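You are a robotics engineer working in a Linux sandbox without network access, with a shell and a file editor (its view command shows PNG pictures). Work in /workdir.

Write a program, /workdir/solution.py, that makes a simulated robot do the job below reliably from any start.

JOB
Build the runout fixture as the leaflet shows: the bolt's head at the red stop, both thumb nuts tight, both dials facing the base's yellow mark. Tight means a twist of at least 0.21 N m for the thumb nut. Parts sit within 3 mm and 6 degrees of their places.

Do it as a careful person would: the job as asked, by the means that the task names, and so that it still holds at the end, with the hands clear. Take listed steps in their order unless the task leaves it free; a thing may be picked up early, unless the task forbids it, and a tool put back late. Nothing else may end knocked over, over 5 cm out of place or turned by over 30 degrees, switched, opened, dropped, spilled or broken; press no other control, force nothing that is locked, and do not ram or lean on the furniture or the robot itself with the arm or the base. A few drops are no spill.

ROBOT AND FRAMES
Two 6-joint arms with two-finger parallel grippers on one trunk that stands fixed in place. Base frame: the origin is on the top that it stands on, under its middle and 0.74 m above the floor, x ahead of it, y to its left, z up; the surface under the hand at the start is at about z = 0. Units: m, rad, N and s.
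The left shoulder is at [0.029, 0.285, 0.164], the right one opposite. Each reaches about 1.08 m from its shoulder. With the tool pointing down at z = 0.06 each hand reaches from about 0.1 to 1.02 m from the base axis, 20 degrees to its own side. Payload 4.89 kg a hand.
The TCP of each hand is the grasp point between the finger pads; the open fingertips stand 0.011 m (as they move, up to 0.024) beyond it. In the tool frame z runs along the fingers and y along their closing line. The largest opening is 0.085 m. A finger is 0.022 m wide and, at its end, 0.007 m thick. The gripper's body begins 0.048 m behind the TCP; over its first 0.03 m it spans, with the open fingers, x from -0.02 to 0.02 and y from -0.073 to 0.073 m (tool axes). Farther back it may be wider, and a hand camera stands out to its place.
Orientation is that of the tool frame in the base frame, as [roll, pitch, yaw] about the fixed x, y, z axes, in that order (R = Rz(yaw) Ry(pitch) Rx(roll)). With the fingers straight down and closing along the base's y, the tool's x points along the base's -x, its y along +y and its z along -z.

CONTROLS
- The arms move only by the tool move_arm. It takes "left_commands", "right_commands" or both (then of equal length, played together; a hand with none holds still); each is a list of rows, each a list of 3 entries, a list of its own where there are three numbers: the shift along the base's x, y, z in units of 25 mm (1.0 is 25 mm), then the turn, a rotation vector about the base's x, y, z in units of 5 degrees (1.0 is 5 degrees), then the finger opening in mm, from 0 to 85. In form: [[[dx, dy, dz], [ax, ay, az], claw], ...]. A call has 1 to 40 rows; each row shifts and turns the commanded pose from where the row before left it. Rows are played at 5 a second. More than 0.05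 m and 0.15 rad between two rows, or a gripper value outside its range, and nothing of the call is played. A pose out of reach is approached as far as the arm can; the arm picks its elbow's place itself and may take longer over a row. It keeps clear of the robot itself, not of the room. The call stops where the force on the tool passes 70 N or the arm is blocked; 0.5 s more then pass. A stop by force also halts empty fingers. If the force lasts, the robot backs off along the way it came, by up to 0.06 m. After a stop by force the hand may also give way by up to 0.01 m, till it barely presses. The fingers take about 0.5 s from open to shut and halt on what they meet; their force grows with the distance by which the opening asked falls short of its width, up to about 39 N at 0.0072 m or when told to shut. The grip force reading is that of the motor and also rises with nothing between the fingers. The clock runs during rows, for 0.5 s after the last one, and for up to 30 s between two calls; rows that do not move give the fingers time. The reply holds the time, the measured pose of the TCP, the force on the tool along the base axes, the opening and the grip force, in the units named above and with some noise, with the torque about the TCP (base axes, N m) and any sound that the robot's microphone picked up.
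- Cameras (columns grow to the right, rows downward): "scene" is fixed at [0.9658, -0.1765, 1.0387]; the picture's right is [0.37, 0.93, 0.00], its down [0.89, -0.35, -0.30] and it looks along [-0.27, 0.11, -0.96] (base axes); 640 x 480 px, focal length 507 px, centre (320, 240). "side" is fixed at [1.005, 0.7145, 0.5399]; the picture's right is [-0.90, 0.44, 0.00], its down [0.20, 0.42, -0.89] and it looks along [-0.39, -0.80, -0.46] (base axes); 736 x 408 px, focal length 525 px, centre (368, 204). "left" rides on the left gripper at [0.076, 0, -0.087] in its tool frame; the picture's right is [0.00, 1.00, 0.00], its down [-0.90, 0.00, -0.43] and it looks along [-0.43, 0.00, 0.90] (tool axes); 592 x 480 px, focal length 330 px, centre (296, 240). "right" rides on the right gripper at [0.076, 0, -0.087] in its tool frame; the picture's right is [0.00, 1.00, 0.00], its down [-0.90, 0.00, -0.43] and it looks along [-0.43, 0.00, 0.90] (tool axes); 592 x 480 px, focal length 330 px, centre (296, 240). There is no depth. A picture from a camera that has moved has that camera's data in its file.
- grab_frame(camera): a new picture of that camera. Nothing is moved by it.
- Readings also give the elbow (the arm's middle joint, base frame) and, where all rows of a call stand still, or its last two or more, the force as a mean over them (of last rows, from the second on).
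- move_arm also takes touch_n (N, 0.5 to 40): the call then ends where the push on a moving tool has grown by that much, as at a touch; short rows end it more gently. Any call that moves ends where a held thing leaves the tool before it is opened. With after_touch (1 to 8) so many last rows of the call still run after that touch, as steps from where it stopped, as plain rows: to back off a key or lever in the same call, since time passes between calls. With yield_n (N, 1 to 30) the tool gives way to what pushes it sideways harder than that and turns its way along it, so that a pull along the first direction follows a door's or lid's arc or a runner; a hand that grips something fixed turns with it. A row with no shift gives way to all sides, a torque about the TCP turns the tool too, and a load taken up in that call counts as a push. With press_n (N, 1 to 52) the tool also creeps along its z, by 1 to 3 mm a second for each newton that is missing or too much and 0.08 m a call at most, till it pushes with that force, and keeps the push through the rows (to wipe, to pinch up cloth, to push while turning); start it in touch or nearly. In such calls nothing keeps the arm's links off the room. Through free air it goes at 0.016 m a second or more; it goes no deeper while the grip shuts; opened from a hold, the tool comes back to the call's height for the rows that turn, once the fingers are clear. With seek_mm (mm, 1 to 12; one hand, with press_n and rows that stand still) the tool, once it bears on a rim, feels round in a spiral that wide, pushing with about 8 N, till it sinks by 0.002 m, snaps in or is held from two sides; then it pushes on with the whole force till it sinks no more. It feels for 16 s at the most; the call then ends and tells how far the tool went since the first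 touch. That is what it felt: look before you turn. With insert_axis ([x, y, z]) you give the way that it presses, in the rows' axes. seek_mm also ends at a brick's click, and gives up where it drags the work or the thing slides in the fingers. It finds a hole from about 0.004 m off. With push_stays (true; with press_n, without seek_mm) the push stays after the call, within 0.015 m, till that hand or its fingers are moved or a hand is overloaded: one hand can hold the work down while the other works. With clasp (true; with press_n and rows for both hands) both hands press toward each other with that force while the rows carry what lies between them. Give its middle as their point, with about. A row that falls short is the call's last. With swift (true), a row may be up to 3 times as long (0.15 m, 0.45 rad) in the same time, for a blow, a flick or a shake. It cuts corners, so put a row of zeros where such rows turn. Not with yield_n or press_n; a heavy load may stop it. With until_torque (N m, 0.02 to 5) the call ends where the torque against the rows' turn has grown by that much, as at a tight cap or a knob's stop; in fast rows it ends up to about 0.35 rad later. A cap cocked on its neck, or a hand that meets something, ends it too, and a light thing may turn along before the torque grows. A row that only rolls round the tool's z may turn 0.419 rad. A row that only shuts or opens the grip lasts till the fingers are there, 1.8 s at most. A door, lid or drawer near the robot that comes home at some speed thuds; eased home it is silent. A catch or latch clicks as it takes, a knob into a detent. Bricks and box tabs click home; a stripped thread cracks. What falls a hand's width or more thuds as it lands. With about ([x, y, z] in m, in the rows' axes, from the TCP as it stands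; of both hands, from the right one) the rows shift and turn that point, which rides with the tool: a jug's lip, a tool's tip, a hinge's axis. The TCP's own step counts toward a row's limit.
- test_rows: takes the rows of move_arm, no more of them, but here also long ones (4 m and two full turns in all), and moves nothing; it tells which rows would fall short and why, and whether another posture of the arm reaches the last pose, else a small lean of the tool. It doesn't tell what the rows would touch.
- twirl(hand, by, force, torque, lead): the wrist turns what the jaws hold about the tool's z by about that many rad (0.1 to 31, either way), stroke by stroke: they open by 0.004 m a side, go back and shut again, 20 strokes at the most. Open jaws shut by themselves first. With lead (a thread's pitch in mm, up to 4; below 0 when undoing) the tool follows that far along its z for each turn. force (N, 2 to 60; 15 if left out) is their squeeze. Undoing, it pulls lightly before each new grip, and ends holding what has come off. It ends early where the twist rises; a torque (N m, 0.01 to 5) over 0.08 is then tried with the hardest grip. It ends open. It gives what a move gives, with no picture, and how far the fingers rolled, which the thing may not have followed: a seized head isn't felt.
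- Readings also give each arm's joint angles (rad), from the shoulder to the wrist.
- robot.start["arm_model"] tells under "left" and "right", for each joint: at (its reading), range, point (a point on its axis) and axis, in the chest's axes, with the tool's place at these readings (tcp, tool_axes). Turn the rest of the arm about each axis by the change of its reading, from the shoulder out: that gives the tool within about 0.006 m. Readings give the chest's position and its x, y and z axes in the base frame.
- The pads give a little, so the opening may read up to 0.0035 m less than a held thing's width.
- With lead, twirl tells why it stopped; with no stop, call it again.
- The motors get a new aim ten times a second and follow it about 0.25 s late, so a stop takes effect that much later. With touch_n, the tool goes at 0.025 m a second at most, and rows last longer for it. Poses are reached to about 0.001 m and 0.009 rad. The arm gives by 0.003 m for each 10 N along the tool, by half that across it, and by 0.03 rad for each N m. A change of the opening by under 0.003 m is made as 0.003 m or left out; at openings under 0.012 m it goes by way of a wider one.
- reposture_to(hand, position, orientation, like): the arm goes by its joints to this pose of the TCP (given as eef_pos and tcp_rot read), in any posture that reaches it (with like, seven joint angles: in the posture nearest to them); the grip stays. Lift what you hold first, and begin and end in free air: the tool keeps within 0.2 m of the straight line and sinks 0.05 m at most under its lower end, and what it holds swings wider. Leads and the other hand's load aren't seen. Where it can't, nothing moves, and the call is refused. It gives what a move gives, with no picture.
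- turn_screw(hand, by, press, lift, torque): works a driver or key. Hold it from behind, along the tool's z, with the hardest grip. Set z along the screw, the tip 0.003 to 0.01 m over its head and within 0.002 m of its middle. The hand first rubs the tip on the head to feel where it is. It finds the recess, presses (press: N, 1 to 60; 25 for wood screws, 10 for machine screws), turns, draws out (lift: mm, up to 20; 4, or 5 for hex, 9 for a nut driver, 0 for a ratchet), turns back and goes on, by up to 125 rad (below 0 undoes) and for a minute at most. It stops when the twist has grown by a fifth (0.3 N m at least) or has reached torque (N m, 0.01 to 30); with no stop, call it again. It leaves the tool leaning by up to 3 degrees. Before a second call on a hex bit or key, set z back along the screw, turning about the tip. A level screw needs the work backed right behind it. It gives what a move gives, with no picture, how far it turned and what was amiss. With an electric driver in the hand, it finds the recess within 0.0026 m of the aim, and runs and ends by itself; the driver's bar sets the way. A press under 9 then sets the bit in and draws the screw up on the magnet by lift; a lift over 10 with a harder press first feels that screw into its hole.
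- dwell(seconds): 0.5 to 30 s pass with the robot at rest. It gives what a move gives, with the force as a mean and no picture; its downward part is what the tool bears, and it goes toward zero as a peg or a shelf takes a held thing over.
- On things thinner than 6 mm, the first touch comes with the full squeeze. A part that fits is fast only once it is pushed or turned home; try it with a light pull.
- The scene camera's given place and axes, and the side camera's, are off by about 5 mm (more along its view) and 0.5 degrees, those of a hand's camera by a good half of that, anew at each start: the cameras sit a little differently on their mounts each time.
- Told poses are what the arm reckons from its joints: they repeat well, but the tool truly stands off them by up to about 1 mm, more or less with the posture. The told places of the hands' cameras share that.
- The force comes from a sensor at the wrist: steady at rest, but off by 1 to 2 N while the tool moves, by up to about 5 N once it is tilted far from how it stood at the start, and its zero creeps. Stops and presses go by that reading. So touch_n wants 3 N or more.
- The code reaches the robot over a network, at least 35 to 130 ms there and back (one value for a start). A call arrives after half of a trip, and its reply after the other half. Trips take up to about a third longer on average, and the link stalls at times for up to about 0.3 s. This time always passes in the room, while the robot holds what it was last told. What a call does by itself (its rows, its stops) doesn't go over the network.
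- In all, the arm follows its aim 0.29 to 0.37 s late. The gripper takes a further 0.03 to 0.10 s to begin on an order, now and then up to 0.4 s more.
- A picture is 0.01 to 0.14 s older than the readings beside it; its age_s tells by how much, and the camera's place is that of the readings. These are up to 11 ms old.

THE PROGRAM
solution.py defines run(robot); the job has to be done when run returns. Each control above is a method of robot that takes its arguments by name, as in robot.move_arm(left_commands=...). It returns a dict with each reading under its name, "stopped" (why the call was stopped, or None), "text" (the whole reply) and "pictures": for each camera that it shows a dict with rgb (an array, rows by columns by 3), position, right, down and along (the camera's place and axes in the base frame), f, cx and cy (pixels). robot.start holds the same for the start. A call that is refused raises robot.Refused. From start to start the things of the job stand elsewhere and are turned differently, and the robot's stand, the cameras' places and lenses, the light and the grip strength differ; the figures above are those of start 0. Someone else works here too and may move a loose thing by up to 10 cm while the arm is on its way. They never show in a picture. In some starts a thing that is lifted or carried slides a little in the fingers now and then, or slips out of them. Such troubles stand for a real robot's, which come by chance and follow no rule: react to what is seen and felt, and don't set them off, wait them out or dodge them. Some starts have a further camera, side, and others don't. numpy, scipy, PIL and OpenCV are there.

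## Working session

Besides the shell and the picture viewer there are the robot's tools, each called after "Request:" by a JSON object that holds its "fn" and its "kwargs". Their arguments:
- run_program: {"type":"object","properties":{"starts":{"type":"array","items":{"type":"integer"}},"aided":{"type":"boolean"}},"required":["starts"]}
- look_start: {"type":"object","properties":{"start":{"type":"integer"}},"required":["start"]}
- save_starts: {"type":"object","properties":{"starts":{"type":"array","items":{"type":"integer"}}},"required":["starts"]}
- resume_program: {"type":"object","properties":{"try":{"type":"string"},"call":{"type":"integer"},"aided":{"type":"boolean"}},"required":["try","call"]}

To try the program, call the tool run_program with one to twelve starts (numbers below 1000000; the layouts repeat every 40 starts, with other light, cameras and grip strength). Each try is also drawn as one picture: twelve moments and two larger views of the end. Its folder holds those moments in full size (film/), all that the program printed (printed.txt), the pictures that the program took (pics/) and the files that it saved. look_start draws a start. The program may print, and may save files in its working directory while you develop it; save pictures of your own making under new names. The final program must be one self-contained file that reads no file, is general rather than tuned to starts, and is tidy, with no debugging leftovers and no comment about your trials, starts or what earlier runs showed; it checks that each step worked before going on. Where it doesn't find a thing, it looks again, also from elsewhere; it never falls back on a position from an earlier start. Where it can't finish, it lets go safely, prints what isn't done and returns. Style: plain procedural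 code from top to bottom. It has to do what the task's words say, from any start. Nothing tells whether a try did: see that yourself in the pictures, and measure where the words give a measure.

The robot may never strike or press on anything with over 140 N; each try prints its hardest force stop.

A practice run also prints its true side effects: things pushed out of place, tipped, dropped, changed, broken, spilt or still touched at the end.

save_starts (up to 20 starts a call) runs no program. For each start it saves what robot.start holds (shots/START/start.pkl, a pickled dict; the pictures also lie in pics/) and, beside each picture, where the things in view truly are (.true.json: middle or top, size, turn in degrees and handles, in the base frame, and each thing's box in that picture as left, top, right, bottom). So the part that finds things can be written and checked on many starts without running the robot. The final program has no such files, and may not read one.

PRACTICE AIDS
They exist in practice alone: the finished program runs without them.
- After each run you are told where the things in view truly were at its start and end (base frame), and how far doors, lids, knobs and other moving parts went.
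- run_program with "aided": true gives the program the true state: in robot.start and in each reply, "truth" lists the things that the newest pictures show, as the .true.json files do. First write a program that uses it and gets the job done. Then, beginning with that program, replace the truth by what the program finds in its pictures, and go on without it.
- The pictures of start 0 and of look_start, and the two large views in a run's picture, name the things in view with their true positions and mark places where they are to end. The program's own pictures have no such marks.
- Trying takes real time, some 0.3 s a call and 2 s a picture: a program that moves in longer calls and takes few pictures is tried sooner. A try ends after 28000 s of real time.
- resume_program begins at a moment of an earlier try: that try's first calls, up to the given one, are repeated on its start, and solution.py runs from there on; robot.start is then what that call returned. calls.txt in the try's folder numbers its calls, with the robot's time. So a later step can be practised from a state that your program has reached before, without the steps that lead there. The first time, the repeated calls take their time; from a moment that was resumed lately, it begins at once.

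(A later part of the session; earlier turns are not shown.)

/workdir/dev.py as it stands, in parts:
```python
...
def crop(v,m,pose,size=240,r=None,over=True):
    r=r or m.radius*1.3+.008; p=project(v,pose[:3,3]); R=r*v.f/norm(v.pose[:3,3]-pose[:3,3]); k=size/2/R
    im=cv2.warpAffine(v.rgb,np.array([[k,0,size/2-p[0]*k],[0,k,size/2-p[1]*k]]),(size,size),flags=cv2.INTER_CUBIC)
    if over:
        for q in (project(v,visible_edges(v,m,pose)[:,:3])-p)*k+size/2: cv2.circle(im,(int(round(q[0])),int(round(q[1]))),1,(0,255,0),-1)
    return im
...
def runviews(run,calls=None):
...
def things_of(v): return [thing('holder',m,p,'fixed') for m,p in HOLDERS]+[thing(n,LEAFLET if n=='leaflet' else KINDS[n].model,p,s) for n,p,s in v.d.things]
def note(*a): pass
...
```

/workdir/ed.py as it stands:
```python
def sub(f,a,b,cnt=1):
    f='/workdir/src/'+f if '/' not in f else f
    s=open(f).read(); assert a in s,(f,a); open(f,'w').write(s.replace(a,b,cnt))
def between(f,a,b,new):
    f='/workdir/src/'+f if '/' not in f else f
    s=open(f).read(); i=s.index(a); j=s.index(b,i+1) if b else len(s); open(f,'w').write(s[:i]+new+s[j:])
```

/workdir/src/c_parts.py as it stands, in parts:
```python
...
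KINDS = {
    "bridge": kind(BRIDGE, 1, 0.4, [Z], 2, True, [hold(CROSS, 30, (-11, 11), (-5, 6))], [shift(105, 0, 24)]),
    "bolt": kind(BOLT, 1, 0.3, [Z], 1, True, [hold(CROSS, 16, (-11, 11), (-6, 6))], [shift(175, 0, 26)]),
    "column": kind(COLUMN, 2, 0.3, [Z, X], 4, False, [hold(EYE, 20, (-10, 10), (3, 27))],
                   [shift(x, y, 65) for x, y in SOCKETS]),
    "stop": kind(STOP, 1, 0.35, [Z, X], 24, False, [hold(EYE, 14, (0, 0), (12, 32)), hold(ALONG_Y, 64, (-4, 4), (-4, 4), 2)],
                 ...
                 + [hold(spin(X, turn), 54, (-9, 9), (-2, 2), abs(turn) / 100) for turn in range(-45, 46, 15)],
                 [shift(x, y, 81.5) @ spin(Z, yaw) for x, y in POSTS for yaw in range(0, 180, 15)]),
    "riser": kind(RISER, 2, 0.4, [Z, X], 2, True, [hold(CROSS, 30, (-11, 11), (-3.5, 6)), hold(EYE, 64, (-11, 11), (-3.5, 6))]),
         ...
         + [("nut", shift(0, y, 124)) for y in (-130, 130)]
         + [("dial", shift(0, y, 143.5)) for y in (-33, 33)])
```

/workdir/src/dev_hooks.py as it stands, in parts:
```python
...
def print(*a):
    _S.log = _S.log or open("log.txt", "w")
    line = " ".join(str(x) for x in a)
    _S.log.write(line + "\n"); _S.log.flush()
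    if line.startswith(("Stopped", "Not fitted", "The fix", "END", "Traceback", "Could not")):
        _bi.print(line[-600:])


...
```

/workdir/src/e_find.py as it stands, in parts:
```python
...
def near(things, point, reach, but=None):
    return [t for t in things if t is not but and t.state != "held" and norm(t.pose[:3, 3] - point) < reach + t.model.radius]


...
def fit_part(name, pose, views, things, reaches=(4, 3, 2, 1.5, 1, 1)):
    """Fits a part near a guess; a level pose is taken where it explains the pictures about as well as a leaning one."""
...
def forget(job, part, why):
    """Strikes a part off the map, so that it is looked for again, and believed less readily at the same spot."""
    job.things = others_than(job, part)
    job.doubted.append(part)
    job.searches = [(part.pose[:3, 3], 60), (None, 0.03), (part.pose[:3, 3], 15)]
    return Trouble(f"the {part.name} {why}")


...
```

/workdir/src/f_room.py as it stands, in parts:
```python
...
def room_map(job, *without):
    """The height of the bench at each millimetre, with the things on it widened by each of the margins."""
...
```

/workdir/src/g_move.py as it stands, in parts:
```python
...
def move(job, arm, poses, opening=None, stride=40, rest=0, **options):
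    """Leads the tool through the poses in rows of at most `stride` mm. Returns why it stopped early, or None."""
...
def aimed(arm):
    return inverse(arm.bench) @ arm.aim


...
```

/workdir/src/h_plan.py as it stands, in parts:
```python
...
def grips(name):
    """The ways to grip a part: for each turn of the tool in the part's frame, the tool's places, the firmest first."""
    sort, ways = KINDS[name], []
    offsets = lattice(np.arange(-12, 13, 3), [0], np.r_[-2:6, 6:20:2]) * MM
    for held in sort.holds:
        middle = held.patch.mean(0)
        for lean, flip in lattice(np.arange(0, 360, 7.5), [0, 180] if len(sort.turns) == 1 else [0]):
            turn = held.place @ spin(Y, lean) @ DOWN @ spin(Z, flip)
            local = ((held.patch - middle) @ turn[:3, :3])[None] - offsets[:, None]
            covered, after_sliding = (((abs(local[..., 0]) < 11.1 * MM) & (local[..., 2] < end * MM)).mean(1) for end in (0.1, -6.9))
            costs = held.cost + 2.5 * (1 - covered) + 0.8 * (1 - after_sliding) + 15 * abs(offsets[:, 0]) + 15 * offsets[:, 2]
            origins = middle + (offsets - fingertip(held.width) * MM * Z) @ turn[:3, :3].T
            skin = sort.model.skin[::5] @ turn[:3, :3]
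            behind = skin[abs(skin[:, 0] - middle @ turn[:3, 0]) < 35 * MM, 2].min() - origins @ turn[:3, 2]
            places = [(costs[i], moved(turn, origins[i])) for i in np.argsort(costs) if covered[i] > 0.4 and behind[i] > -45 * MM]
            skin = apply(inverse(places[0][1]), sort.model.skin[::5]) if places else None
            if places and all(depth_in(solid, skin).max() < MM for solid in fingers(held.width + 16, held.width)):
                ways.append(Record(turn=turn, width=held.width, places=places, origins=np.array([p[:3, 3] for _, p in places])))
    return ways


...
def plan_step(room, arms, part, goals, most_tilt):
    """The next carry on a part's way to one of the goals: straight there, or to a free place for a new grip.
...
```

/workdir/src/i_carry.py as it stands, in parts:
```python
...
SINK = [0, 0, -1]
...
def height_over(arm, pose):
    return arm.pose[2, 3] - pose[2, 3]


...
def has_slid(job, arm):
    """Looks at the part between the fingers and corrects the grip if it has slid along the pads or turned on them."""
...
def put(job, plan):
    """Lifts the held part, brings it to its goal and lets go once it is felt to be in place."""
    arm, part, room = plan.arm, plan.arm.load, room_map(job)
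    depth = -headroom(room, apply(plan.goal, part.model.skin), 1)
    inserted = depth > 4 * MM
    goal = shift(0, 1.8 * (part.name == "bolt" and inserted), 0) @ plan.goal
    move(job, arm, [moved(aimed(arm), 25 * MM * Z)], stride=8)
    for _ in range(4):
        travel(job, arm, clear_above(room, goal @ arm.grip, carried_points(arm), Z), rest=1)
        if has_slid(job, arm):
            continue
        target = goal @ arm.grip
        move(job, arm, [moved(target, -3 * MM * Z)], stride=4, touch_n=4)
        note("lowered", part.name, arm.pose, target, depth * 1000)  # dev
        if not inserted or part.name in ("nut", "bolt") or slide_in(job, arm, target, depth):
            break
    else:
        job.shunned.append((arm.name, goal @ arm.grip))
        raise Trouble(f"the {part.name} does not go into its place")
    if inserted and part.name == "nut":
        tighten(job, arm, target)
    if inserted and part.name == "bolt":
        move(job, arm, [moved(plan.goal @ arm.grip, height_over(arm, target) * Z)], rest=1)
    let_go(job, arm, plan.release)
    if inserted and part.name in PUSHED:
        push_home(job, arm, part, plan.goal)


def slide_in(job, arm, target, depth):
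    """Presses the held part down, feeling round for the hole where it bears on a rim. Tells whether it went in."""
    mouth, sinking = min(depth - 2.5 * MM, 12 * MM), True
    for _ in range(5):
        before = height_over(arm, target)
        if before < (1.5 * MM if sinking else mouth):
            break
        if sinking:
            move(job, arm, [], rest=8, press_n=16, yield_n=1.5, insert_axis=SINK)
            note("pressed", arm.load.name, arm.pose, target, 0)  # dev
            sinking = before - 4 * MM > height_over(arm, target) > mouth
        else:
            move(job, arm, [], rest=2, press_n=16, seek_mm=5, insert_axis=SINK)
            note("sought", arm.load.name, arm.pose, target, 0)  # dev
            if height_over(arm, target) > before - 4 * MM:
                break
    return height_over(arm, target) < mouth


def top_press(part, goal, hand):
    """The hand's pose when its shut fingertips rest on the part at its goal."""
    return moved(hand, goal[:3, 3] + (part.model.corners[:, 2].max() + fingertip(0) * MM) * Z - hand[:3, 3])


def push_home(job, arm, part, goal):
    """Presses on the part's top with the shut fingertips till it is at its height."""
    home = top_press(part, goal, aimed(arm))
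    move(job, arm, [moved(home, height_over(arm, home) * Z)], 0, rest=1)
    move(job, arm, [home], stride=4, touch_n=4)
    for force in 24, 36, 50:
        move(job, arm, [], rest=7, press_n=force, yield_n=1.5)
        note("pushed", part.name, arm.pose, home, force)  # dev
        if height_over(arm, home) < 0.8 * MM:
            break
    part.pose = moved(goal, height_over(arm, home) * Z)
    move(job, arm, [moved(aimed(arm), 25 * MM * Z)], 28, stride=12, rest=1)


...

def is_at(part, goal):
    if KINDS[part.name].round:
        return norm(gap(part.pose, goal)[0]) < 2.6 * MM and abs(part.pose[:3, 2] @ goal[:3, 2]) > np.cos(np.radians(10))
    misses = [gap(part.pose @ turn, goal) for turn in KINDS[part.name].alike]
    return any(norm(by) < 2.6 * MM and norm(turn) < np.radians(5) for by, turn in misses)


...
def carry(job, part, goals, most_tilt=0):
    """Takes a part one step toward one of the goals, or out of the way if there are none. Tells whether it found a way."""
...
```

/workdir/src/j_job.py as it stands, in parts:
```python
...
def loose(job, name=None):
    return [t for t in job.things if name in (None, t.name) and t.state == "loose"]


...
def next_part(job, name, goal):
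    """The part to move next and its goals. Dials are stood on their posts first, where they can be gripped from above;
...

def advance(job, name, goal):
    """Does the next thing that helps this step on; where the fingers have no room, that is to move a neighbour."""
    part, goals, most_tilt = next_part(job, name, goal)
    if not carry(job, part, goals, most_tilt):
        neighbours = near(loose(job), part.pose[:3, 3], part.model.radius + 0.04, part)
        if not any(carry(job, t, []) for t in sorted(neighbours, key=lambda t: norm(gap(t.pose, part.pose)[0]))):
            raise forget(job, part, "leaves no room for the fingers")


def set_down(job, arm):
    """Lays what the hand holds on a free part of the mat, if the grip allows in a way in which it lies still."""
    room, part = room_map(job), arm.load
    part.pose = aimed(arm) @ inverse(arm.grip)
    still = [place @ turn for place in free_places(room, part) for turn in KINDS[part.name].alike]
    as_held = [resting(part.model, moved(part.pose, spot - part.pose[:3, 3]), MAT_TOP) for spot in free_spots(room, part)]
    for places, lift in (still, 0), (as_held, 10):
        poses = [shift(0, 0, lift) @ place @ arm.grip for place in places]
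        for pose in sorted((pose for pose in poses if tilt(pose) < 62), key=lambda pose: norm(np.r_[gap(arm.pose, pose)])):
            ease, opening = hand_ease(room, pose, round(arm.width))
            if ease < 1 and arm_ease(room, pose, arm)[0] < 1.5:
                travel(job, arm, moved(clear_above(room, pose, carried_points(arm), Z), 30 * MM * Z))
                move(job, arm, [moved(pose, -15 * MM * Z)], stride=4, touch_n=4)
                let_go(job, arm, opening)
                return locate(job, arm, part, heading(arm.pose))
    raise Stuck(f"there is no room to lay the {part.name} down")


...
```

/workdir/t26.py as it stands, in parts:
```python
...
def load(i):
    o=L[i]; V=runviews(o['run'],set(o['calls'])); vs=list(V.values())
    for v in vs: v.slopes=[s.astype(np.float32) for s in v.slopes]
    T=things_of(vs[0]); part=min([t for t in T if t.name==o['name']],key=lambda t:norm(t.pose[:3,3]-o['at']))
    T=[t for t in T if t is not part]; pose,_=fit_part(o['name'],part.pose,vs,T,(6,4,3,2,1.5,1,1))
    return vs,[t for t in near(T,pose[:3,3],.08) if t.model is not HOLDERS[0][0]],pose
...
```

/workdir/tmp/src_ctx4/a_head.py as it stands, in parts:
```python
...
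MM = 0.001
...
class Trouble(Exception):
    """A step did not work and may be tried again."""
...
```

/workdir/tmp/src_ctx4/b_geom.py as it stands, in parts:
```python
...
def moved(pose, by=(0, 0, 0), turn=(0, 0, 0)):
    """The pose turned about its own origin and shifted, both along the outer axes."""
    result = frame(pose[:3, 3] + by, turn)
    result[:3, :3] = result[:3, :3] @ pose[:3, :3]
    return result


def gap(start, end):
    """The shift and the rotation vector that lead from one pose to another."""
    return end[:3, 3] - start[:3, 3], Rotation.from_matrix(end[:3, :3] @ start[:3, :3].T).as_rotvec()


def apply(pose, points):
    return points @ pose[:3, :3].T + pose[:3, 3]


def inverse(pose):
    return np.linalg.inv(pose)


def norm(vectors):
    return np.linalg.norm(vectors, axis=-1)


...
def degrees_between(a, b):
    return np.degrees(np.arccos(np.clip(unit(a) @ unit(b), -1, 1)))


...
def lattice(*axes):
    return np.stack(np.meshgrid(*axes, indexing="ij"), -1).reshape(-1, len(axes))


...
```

```bash
cd /workdir && python - <<'E'
from ed import *
between('i_carry.py','def slide_in(','def top_press(','''def slide_in(job, arm, target, depth):
    """Presses the held part down, feeling round for the hole where it bears on a rim. Tells whether it went in."""
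    mouth, sinking = min(depth - 2.5 * MM, 12 * MM), True
    force = 16 if arm.load.name == "dowel" else 9
    for _ in range(6):
        before = height_over(arm, target)
        if before < (1.5 * MM if sinking else mouth):
            break
        if sinking:
            move(job, arm, [], rest=8, press_n=force, yield_n=1.5, insert_axis=SINK)
            note("pressed", arm.load.name, arm.pose, target, 0)  # dev
            sinking = before - 4 * MM > height_over(arm, target) > 3 * MM
        else:
            move(job, arm, [], rest=2, press_n=force, seek_mm=5, insert_axis=SINK)
            note("sought", arm.load.name, arm.pose, target, 0)  # dev
            if height_over(arm, target) > before - 4 * MM:
                break
    went_in = height_over(arm, target) < mouth
    move(job, arm, [arm.pose])
    return went_in


''')
sub('i_carry.py','''    for force in 24, 36, 50:
        move(job, arm, [], rest=7, press_n=force, yield_n=1.5)
        note("pushed", part.name, arm.pose, home, force)  # dev
        if height_over(arm, home) < 0.8 * MM:
            break
''','''    for force in range(20, 53, 8):
        before = height_over(arm, home)
        move(job, arm, [], rest=7, press_n=force, yield_n=1.5)
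        note("pushed", part.name, arm.pose, home, force)  # dev
        if before - 0.3 * MM < height_over(arm, home) < 1.5 * MM:
            break
''')
sub('i_carry.py','move(job, arm, [moved(aimed(arm), 25 * MM * Z)], 28, stride=12, rest=1)','move(job, arm, [moved(arm.pose, 15 * MM * Z)], 28, stride=12, rest=1)')
sub('i_carry.py','''def is_at(part, goal):
    if KINDS[part.name].round:
        return norm(gap(part.pose, goal)[0]) < 2.6 * MM and abs(part.pose[:3, 2] @ goal[:3, 2]) > np.cos(np.radians(10))
''','''def is_at(part, goal):
    if KINDS[part.name].round:
        return norm(gap(part.pose, goal)[0]) < 2.6 * MM and abs(part.pose[:3, 2] @ goal[:3, 2]) > np.cos(np.radians(10))
    if part.name == "bolt":
        return norm(gap(part.pose, goal)[0]) < 2.6 * MM and degrees_between(part.pose[:3, 1], goal[:3, 1]) < 5
''')
sub('h_plan.py','offsets = lattice(np.arange(-12, 13, 3), [0], np.r_[-2:6, 6:20:2]) * MM','offsets = lattice([0] if name == "nut" else np.arange(-12, 13, 3), [0], np.r_[-2:6, 6:20:2]) * MM')
sub('i_carry.py','''        if has_slid(job, arm):
            continue
''','''        if has_slid(job, arm):
            continue
        if inserted and part.name == "nut" and abs(inverse(arm.grip)[0, 3]) > 2 * MM:
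            raise Trouble("the nut is held off its axis")
''')
between('j_job.py','def advance(','def set_down(','''def advance(job, name, goal):
    """Does the next thing that helps this step on; where the fingers have no room, that is to move a neighbour."""
    part, goals, most_tilt = next_part(job, name, goal)
    if carry(job, part, goals, most_tilt):
        return
    neighbours = sorted(near(loose(job), part.pose[:3, 3], part.model.radius + 0.05, part),
                        key=lambda t: norm(gap(t.pose, part.pose)[0]) + (t.name == "dial" and t.pose[2, 2] > 0.9))
    for group in [[t] for t in neighbours] + [neighbours]:
        if plan_step(room_map(job, part, *group), job.arms, part, goals, most_tilt) and any(carry(job, t, []) for t in group):
            return
    raise forget(job, part, "leaves no room for the fingers")


''')
E
grep -n "hold(" src/c_parts.py | head -3; python mkset.py 019_start0 019_start4 019_start2 019_start8 019_start14 019_start19 | head -80
```

```text
65:def hold(place, width, across, up, cost=0):
80:    "bridge": kind(BRIDGE, 1, 0.4, [Z], 2, True, [hold(CROSS, 30, (-11, 11), (-5, 6))], [shift(105, 0, 24)]),
81:    "bolt": kind(BOLT, 1, 0.3, [Z], 1, True, [hold(CROSS, 16, (-11, 11), (-6, 6))], [shift(175, 0, 26)]),
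Counter({'dial': 63, 'dowel': 30, 'vee': 28, 'nut': 28, 'riser': 21, 'column': 20, 'washer': 19, 'stop': 16, 'bridge': 14, 'bolt': 7})
1 start0 83 [230.8 201.4  13.2] [ 1.  -0.1 -0.2] 0.41 (array([218., 192.,  19.]), 102)
2 start0 90 [231.  201.5  13.3] [ 1.  -0.1 -0.2] 0.43 (array([218., 192.,  19.]), 102)
3 start0 108 [-15.8 224.6  81.5] [-0. -0.  1.] 0.47 (array([-15., 224.,  65.]), 0)
5 start0 114 [166.9 327.   19.5] [ 1.  0. -0.] 0.46 None
33 start0 568 [-14.9 224.5  81.5] [-0. -0.  1.] 0.46 (array([-15., 224.,  65.]), 0)
34 start0 586 [-15.2 315.   81.5] [-0.  0.  1.] 0.48 None
38 start0 625 [  0.8 -33.1 142.6] [0. 0. 1.] 0.5 (array([ -0., -33., 127.]), 0)
39 start0 631 [  0.5  32.9 142.4] [0. 0. 1.] 0.49 None
40 start4 83 [-65.3 364.6  19.5] [1.  0.2 0.1] 0.42 (array([-75., 354.,  20.]), 90)
41 start4 83 [-69.4 323.7  30.7] [-0.8  0.4  0.4] 0.47 None
42 start4 103 [-64.2 369.3  13.7] [ 1. -0. -0.] 0.33 (array([-74., 357.,  21.]), 105)
43 start4 120 [ 53.3 314.4  15.5] [ 1.  0. -0.] 0.41 (array([ 44., 328.,  20.]), 90)
44 start4 126 [ 53.7 314.7  15.6] [ 1.  -0.  -0.1] 0.41 (array([ 44., 328.,  20.]), 90)
71 start4 502 [-15.  224.4  81.5] [-0.  0.  1.] 0.45 (array([-15., 224.,  65.]), 0)
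72 start4 522 [-13.6 315.   80.7] [0. 0. 1.] 0.47 None
76 start4 560 [  0.4 -33.7 142.4] [0. 0. 1.] 0.49 (array([ -0., -34., 127.]), 0)
77 start4 566 [  0.5  32.4 142.3] [0. 0. 1.] 0.5 None
78 start2 83 [-43.3 287.1  19.5] [ 1. -0. -0.] 0.46 (array([-58., 281.,  20.]), 90)
79 start2 102 [ 78.1 383.1  14.2] [-1.  -0.2  0. ] 0.51 None
101 start8 83 [-88.8 314.2  13.9] [ 0.9  0.2 -0.2] 0.46 (array([-77., 305.,  19.]), 102)
104 start8 101 [132.9 318.   16.5] [1. 0. 0.] 0.39 (array([133., 302.,  20.]), 90)
105 start8 121 [ 92.4 433.9   9.5] [-1. -0.  0.] 0.46 None
132 start8 479 [-14.9 223.8  80.6] [0. 0. 1.] 0.41 (array([-15., 224.,  65.]), 0)
133 start8 497 [173.1 109.7  17.7] [ 1. -0.  0.] 0.45 (array([165.,  96.,  20.]), 90)
134 start8 523 [175.7 112.4  18.1] [ 1.  0. -0.] 0.48 (array([168.,  99.,  20.]), 90)
135 start8 542 [-14.4 225.4  81.5] [-0. -0.  1.] 0.39 (array([-15., 224.,  65.]), 0)
136 start8 560 [173.1 110.   17.1] [1. 0. 0.] 0.46 (array([165.,  97.,  20.]), 90)
137 start8 578 [-14.5 224.5  81.5] [-0. -0.  1.] 0.37 (array([-15., 224.,  65.]), 0)
138 start8 596 [173.1 109.1  19.5] [ 1. -0.  0.] 0.45 (array([165.,  96.,  20.]), 90)
139 start8 614 [-15.  225.   81.5] [-0. -0.  1.] 0.39 (array([-16., 224.,  65.]), 0)
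140 start8 632 [171.8 110.   18.2] [ 1. -0.  0.] 0.45 (array([164.,  96.,  20.]), 90)
141 start8 651 [-14.1 224.9  81.5] [-0.  0.  1.] 0.37 (array([-15., 224.,  65.]), 0)
142 start8 669 [173.1 108.2  17.8] [ 1. -0.  0.] 0.47 (array([165.,  95.,  20.]), 90)
143 start8 688 [-14.  224.8  81.5] [-0. -0.  1.] 0.36 (array([-15., 224.,  65.]), 0)
144 start8 706 [172.9 110.   17.9] [ 1. -0. -0.] 0.46 (array([165.,  96.,  20.]), 90)
145 start8 724 [-15.1 224.7  81.5] [-0. -0.  1.] 0.37 (array([-16., 224.,  65.]), 0)
146 start8 742 [173.8 108.6  17.5] [ 1. -0.  0.] 0.46 (array([166.,  95.,  20.]), 90)
147 start8 761 [-15.  224.5  81.5] [-0.  0.  1.] 0.38 (array([-15., 224.,  65.]), 0)
148 start8 779 [173.  108.5  17.9] [ 1. -0.  0.] 0.46 (array([165.,  95.,  20.]), 90)
149 start8 798 [-14.6 225.1  81.5] [-0.  0.  1.] 0.39 (array([-15., 224.,  65.]), 0)
150 start8 818 [173.2 110.   18.3] [ 1. -0. -0.] 0.46 (array([165.,  96.,  20.]), 90)
151 start8 837 [-14.9 225.2  81.5] [-0. -0.  1.] 0.36 (array([-15., 224.,  65.]), 0)
152 start8 855 [172.7 108.4  18. ] [ 1. -0. -0.] 0.46 (array([165.,  95.,  20.]), 90)
153 start8 876 [-12.6 224.5  81.5] [ 0. -0.  1.] 0.1 None
154 start8 896 [-15.9  30.7 104.4] [-0.7  0.6  0.5] 0.17 None
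155 start8 964 [-14.2 314.4  80.2] [ 0. -0.  1.] 0.46 None
156 start8 964 [-19.  257.   33.9] [ 0.5  0.5 -0.7] 0.24 (array([-28., 249.,  47.]), 131)
169 start14 83 [114.4 260.2  28.4] [-0.9  0.3  0.2] 0.43 (array([117., 245.,  24.]), 75)
170 start14 101 [ 52.4 420.7   9.5] [-1. -0.  0.] 0.45 (array([ 46., 406.,  10.]), 90)
171 start14 123 [-21.6 313.7  84.3] [-0.  0.  1.] 0.1 None
172 start14 142 [  1.2 347.1  36. ] [-0.6 -0.6 -0.6] 0.42 None
174 start14 162 [133.4 318.5  19.5] [-1.  0. -0.] 0.44 None
175 start14 184 [-18.9 313.8  74.6] [ 0.  -0.1  1. ] 0.06 None
176 start14 203 [-113.5  269.3    9.5] [ 1.  0. -0.] 0.45 (array([-120.,  284.,   10.]), 90)
178 start14 223 [133.1 319.   17. ] [ 1. -0. -0.] 0.42 None
179 start14 241 [-17.8 315.   94. ] [-0.  0.  1.] 0.17 None
210 start19 84 [196.2 120.   19.5] [ 1. -0.  0.] 0.39 (array([184., 130.,  20.]), 90)
212 start19 104 [ 62.8 320.2  30.8] [-0.9 -0.5  0. ] 0.43 None
214 start19 128 [ 63.6 321.   30.9] [-0.9 -0.5  0. ] 0.47 None
239 start19 550 [-15.5 225.1  80.5] [-0.  0.  1.] 0.46 (array([-15., 225.,  65.]), 0)
240 start19 568 [-14.8 315.2  81.5] [0. 0. 1.] 0.47 None
244 start19 606 [  0.  -33.2 142.8] [0. 0. 1.] 0.49 (array([ -0., -33., 127.]), 0)
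245 start19 612 [  0.4  33.3 141.9] [0. 0. 1.] 0.49 None
```

```bash
cd /workdir && cat > t28.py <<'E'
from dev import *
L=pickle.load(open('tmp/locs.pkl','rb'))
names=sys.argv[1].split(',')
for i,o in enumerate(L):
    if o['name'] not in names: continue
    vs=list(runviews(o['run'],set(o['calls'])).values())
    T=things_of(vs[0]); part=min([t for t in T if t.name==o['name']],key=lambda t:norm(t.pose[:3,3]-o['at']))
    T=[t for t in T if t is not part]; t=time.time(); pose,s=fit_part(o['name'],part.pose,vs,T,(6,4,3,2,1.5,1,1))
    c=KINDS[o['name']].model.corners; mid=apply(pose,(c.min(0)+c.max(0))/2)
    tr=o['truth']
    print(i,o['run'][4:],o['calls'][-1],o['name'],pose[:3,3]*1000,pose[2,:3].round(2),'s%.2f was %.2f'%(s,o['score']),'low %.1f'%(apply(pose,c)[:,2].min()*1000),tr and ((mid-tr[0])*1000,round(np.degrees(np.arccos(pose[2,2]))),tr[1]),'%.1fs'%(time.time()-t))
E
python t28.py dial
```

```text
1 start0 83 dial [230.7 201.7  15.4] [ 1.  -0.1 -0.2] s0.48 was 0.41 low 0.4 (array([-0.4,  1.5,  0.6]), 102, 102) 1.0s
2 start0 90 dial [230.8 201.6  14.7] [ 1.  -0.1 -0.2] s0.50 was 0.43 low -0.4 (array([-0.2,  1.3, -0.2]), 102, 102) 1.0s/workdir/t28.py:11: RuntimeWarning: invalid value encountered in arccos
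  print(i,o['run'][4:],o['calls'][-1],o['name'],pose[:3,3]*1000,pose[2,:3].round(2),'s%.2f was %.2f'%(s,o['score']),'low %.1f'%(apply(pose,c)[:,2].min()*1000),tr and ((mid-tr[0])*1000,round(np.degrees(np.arccos(pose[2,2]))),tr[1]),'%.1fs'%(time.time()-t))
Traceback (most recent call last):
  File "/workdir/t28.py", line 11, in <module>
    print(i,o['run'][4:],o['calls'][-1],o['name'],pose[:3,3]*1000,pose[2,:3].round(2),'s%.2f was %.2f'%(s,o['score']),'low %.1f'%(apply(pose,c)[:,2].min()*1000),tr and ((mid-tr[0])*1000,round(np.degrees(np.arccos(pose[2,2]))),tr[1]),'%.1fs'%(time.time()-t))
                                                                                                                                                                                          ~~~~~^^^^^^^^^^^^^^^^^^^^^^^^^^^^^^^^^^
ValueError: cannot convert float NaN to integer
```

```bash
cd /workdir && sed -i 's/np.arccos(pose\[2,2\])/np.arccos(np.clip(pose[2,2],-1,1))/' t28.py && python t28.py dial
```

```text
1 start0 83 dial [230.7 201.7  15.4] [ 1.  -0.1 -0.2] s0.48 was 0.41 low 0.4 (array([-0.4,  1.5,  0.6]), 102, 102) 1.2s
2 start0 90 dial [230.8 201.6  14.7] [ 1.  -0.1 -0.2] s0.50 was 0.43 low -0.4 (array([-0.2,  1.3, -0.2]), 102, 102) 1.3s
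3 start0 108 dial [-15.4 225.   81.5] [-0. -0.  1.] s0.57 was 0.47 low 14.5 (array([-0.6,  0.3,  0.5]), 0, 0) 1.1s
5 start0 114 dial [167.3 326.9  19. ] [1. 0. 0.] s0.50 was 0.46 low 10.0 None 1.2s
33 start0 568 dial [-14.9 224.9  81.5] [-0.  0.  1.] s0.53 was 0.46 low 14.5 (array([-0.1,  0.1,  0.5]), 0, 0) 1.3s
34 start0 586 dial [-15.7 315.2  81.5] [-0. -0.  1.] s0.58 was 0.48 low 14.5 None 1.0s
38 start0 625 dial [  0.3 -33.1 143.3] [0. 0. 1.] s0.54 was 0.50 low 76.3 (array([ 1.2, -0. ,  0.3]), 0, 0) 1.5s
39 start0 631 dial [ -0.1  32.9 143. ] [ 0. -0.  1.] s0.53 was 0.49 low 76.0 None 1.5s
40 start4 83 dial [-64.8 367.8  19. ] [ 1.  0. -0.] s0.51 was 0.42 low 10.0 (array([ 1.3,  0.5, -0.2]), 90, 90) 1.1s
41 start4 83 dial [-69.4 323.4  31.4] [-0.9  0.3  0.3] s0.51 was 0.47 low 6.0 None 1.2s
42 start4 103 dial [-65.  369.9  15.3] [ 1.   0.  -0.3] s0.36 was 0.33 low -0.2 (array([ 1.7, -0.4, -0.6]), 106, 105) 1.2s
43 start4 120 dial [ 52.9 314.   19. ] [ 1. -0. -0.] s0.47 was 0.41 low 10.0 (array([ 0.3, -0.5, -0.2]), 90, 90) 1.4s
44 start4 126 dial [ 52.8 314.1  19. ] [ 1. -0. -0.] s0.51 was 0.41 low 10.0 (array([ 0.2, -0.4, -0.2]), 90, 90) 1.4s
71 start4 502 dial [-14.9 224.4  81.5] [-0. -0.  1.] s0.52 was 0.45 low 14.5 (array([-0. , -0.4,  0.5]), 0, 0) 1.4s
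72 start4 522 dial [-13.9 314.9  81.5] [-0.  0.  1.] s0.58 was 0.47 low 14.5 None 1.1s
76 start4 560 dial [ -0.1 -33.8 142.9] [ 0. -0.  1.] s0.52 was 0.49 low 75.9 (array([ 0.8,  0.2, -0.1]), 0, 0) 1.3s
77 start4 566 dial [ -0.1  32.3 142.8] [ 0. -0.  1.] s0.54 was 0.50 low 75.8 None 1.5s
78 start2 83 dial [-43.5 287.2  19. ] [ 1. -0. -0.] s0.54 was 0.46 low 10.0 (array([-0.2,  0. , -0.2]), 90, 90) 1.2s
79 start2 102 dial [ 78.  383.   15.3] [-1.  -0.2  0. ] s0.56 was 0.51 low 0.1 None 1.1s
101 start8 83 dial [-89.  314.2  15. ] [ 1.   0.1 -0.2] s0.52 was 0.46 low -0.0 (array([ 0.2, -0.4, -0. ]), 102, 102) 1.0s
104 start8 101 dial [133.5 318.   19. ] [ 1. -0. -0.] s0.48 was 0.39 low 10.0 (array([ 0.4, -0. , -0.2]), 90, 90) 1.5s
105 start8 121 dial [ 92.1 433.8  10.6] [-1.  0. -0.] s0.48 was 0.46 low 0.0 None 1.2s
132 start8 479 dial [-15.1 224.4  81.5] [ 0. -0.  1.] s0.43 was 0.41 low 14.5 (array([-0.1, -0.4,  0.5]), 0, 0) 1.3s
133 start8 497 dial [173.2 109.8  19. ] [1. 0. 0.] s0.53 was 0.45 low 10.0 (array([ 0. , -0. , -0.2]), 90, 90) 1.2s
134 start8 523 dial [175.6 112.4  19. ] [ 1.  0. -0.] s0.54 was 0.48 low 10.0 (array([-0.1, -0.6, -0.2]), 90, 90) 0.8s
135 start8 542 dial [-14.9 224.5  81.5] [0. 0. 1.] s0.40 was 0.39 low 14.5 (array([-0.1, -0.3,  0.5]), 0, 0) 1.2s
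136 start8 560 dial [173.1 110.2  19. ] [ 1. -0. -0.] s0.52 was 0.46 low 10.0 (array([-0.4, -0.3, -0.2]), 90, 90) 1.2s
137 start8 578 dial [-14.8 224.3  81.5] [ 0. -0.  1.] s0.40 was 0.37 low 14.5 (array([ 0. , -0.5,  0.5]), 0, 0) 1.3s
138 start8 596 dial [173.2 109.2  19. ] [ 1.  0. -0.] s0.55 was 0.45 low 10.0 (array([ 0.1, -0.6, -0.2]), 90, 90) 1.3s
139 start8 614 dial [-15.4 224.7  81.5] [-0. -0.  1.] s0.40 was 0.39 low 14.5 (array([ 0.4, -0.1,  0.5]), 0, 0) 1.2s
140 start8 632 dial [171.7 110.   19. ] [ 1. -0. -0.] s0.53 was 0.45 low 10.0 (array([-0.3,  0.2, -0.2]), 90, 90) 1.2s
141 start8 651 dial [-14.6 224.4  81.5] [-0. -0.  1.] s0.40 was 0.37 low 14.5 (array([ 0.2, -0.3,  0.5]), 0, 0) 1.3s
142 start8 669 dial [173.1 108.3  19. ] [ 1. -0. -0.] s0.54 was 0.47 low 10.0 (array([-0.3, -0.4, -0.2]), 90, 90) 1.2s
143 start8 688 dial [-14.4 224.5  81.5] [-0. -0.  1.] s0.40 was 0.36 low 14.5 (array([ 0.4, -0.2,  0.5]), 0, 0) 1.2s
144 start8 706 dial [172.9 110.   19. ] [ 1.  0. -0.] s0.54 was 0.46 low 10.0 (array([-0.1,  0.2, -0.2]), 90, 90) 1.2s
145 start8 724 dial [-15.5 224.4  81.5] [-0.  0.  1.] s0.41 was 0.37 low 14.5 (array([ 0.3, -0.4,  0.5]), 0, 0) 1.3s
146 start8 742 dial [173.9 108.7  19. ] [1. 0. 0.] s0.54 was 0.46 low 10.0 (array([-0.1, -0.1, -0.2]), 90, 90) 1.2s
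147 start8 761 dial [-15.2 224.5  81.5] [-0. -0.  1.] s0.40 was 0.38 low 14.5 (array([-0.4, -0.3,  0.5]), 0, 0) 1.3s
148 start8 779 dial [173.  108.6  19. ] [1. 0. 0.] s0.54 was 0.46 low 10.0 (array([-0.1, -0.2, -0.2]), 90, 90) 1.2s
149 start8 798 dial [-15.1 224.4  81.5] [ 0. -0.  1.] s0.40 was 0.39 low 14.5 (array([-0.3, -0.4,  0.5]), 0, 0) 1.2s
150 start8 818 dial [173.2 109.9  19. ] [ 1. -0.  0.] s0.53 was 0.46 low 10.0 (array([ 0.3,  0. , -0.2]), 90, 90) 1.2s
151 start8 837 dial [-15.4 224.3  81.5] [0. 0. 1.] s0.40 was 0.36 low 14.5 (array([-0.6, -0.4,  0.5]), 0, 0) 1.3s
152 start8 855 dial [172.6 108.5  19. ] [ 1. -0. -0.] s0.55 was 0.46 low 10.0 (array([-0.3, -0.3, -0.2]), 90, 90) 1.2s
153 start8 876 dial [-14.3 224.2  81.5] [-0.  0.  1.] s0.10 was 0.10 low 14.5 None 0.2s
154 start8 896 dial [-15.5  31.1 104.5] [ 0.7 -0.6  0.5] s0.17 was 0.17 low 70.3 None 0.1s
155 start8 964 dial [-13.5 317.4  86.2] [ 0. -0.  1.] s0.35 was 0.46 low 19.2 None 0.3s
156 start8 964 dial [-18.7 256.2  34.1] [ 0.5  0.5 -0.7] s0.21 was 0.24 low 7.9 (array([-0. ,  0.6, -1.7]), 132, 131) 1.2s
169 start14 83 dial [114.5 260.1  29.2] [-0.9  0.3  0.3] s0.47 was 0.43 low 9.9 (array([0.2, 0.1, 0.3]), 75, 75) 1.4s
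170 start14 101 dial [ 52.3 420.6  10.6] [-1.  0.  0.] s0.47 was 0.45 low 0.0 (array([-0.9,  0.3, -0.2]), 90, 90) 1.1s
171 start14 123 dial [-21.4 313.8  83.8] [0.1 0.1 1. ] s0.09 was 0.10 low 17.0 None 0.1s
172 start14 142 dial [  1.2 347.1  36.9] [-0.7 -0.5 -0.5] s0.49 was 0.42 low 10.6 None 1.2s
174 start14 162 dial [133.2 318.5  20.6] [-1. -0. -0.] s0.45 was 0.44 low 10.0 None 1.4s
175 start14 184 dial [-20.4 313.6  76.9] [-0.1  0.1  1. ] s0.08 was 0.06 low 10.0 None 0.1s
176 start14 203 dial [-113.7  269.2    9. ] [ 1.  0. -0.] s0.48 was 0.45 low 0.0 (array([-0.5, -0.3, -0.2]), 90, 90) 1.2s
178 start14 223 dial [132.8 319.2  19. ] [ 1.  0. -0.] s0.47 was 0.42 low 10.0 None 1.3s
179 start14 241 dial [-15.3 315.   80.4] [0. 0. 1.] s0.55 was 0.17 low 13.4 None 1.1s
210 start19 84 dial [196.3 120.2  19. ] [ 1.  0. -0.] s0.47 was 0.39 low 10.0 (array([ 0.2,  0.6, -0.2]), 90, 90) 1.2s
212 start19 104 dial [ 63.3 320.7  32. ] [-0.9 -0.5  0. ] s0.49 was 0.43 low 10.9 None 1.5s
214 start19 128 dial [ 63.6 321.   31.8] [-0.9 -0.5  0. ] s0.53 was 0.47 low 10.9 None 1.5s
239 start19 550 dial [-15.5 225.5  81.5] [-0. -0.  1.] s0.53 was 0.46 low 14.5 (array([-0.7, -0.3,  0.5]), 0, 0) 1.2s
240 start19 568 dial [-14.8 315.2  81.5] [-0. -0.  1.] s0.56 was 0.47 low 14.5 None 1.0s
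244 start19 606 dial [ -0.5 -33.2 143.1] [0. 0. 1.] s0.55 was 0.49 low 76.1 (array([ 0.4, -0.1,  0.1]), 0, 0) 1.5s
245 start19 612 dial [ -0.3  33.2 142.7] [0. 0. 1.] s0.54 was 0.49 low 75.7 None 1.5s
```

```bash
cd /workdir && sed -i 's/shift(x, y, 81.5)/shift(x, y, 81)/; s/shift(0, y, 143.5)/shift(0, y, 143)/' src/c_parts.py && cat > t29.py <<'E'
from dev import *
L=pickle.load(open('tmp/locs.pkl','rb'))
rows=[]
for i in map(int,sys.argv[1:]):
    o=L[i]
    vs=list(runviews(o['run'],set(o['calls'])).values())
    T=things_of(vs[0]); part=min([t for t in T if t.name==o['name']],key=lambda t:norm(t.pose[:3,3]-o['at']))
    T=[t for t in T if t is not part]; pose,s=fit_part(o['name'],part.pose,vs,T,(6,4,3,2,1.5,1,1))
    print(i,pose[:3,3]*1000,s,[ (v.call,v.d.width) for v in vs])
    rows.append(np.hstack([crop(v,part.model,pose,300,over=False) for v in vs[:1]]+[crop(v,part.model,pose,300) for v in vs]))
Image.fromarray(np.vstack(rows)).save('tmp/a.png')
E
python t29.py 155 156 42 135
```

```text
155 [-13.5 317.4  86.2] 0.35032514786235686 [(960, 70.8), (962, 70.8), (964, 70.8)]
156 [-18.7 256.2  34.1] 0.2098117530156624 [(960, 70.8), (962, 70.8), (964, 70.8)]
42 [-65.  369.9  15.3] 0.36128194394987706 [(99, 70.9), (101, 70.9), (103, 70.9)]
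135 [-14.9 224.4  81. ] 0.4031897923320653 [(538, 70.8), (540, 70.8), (542, 70.8)]
```

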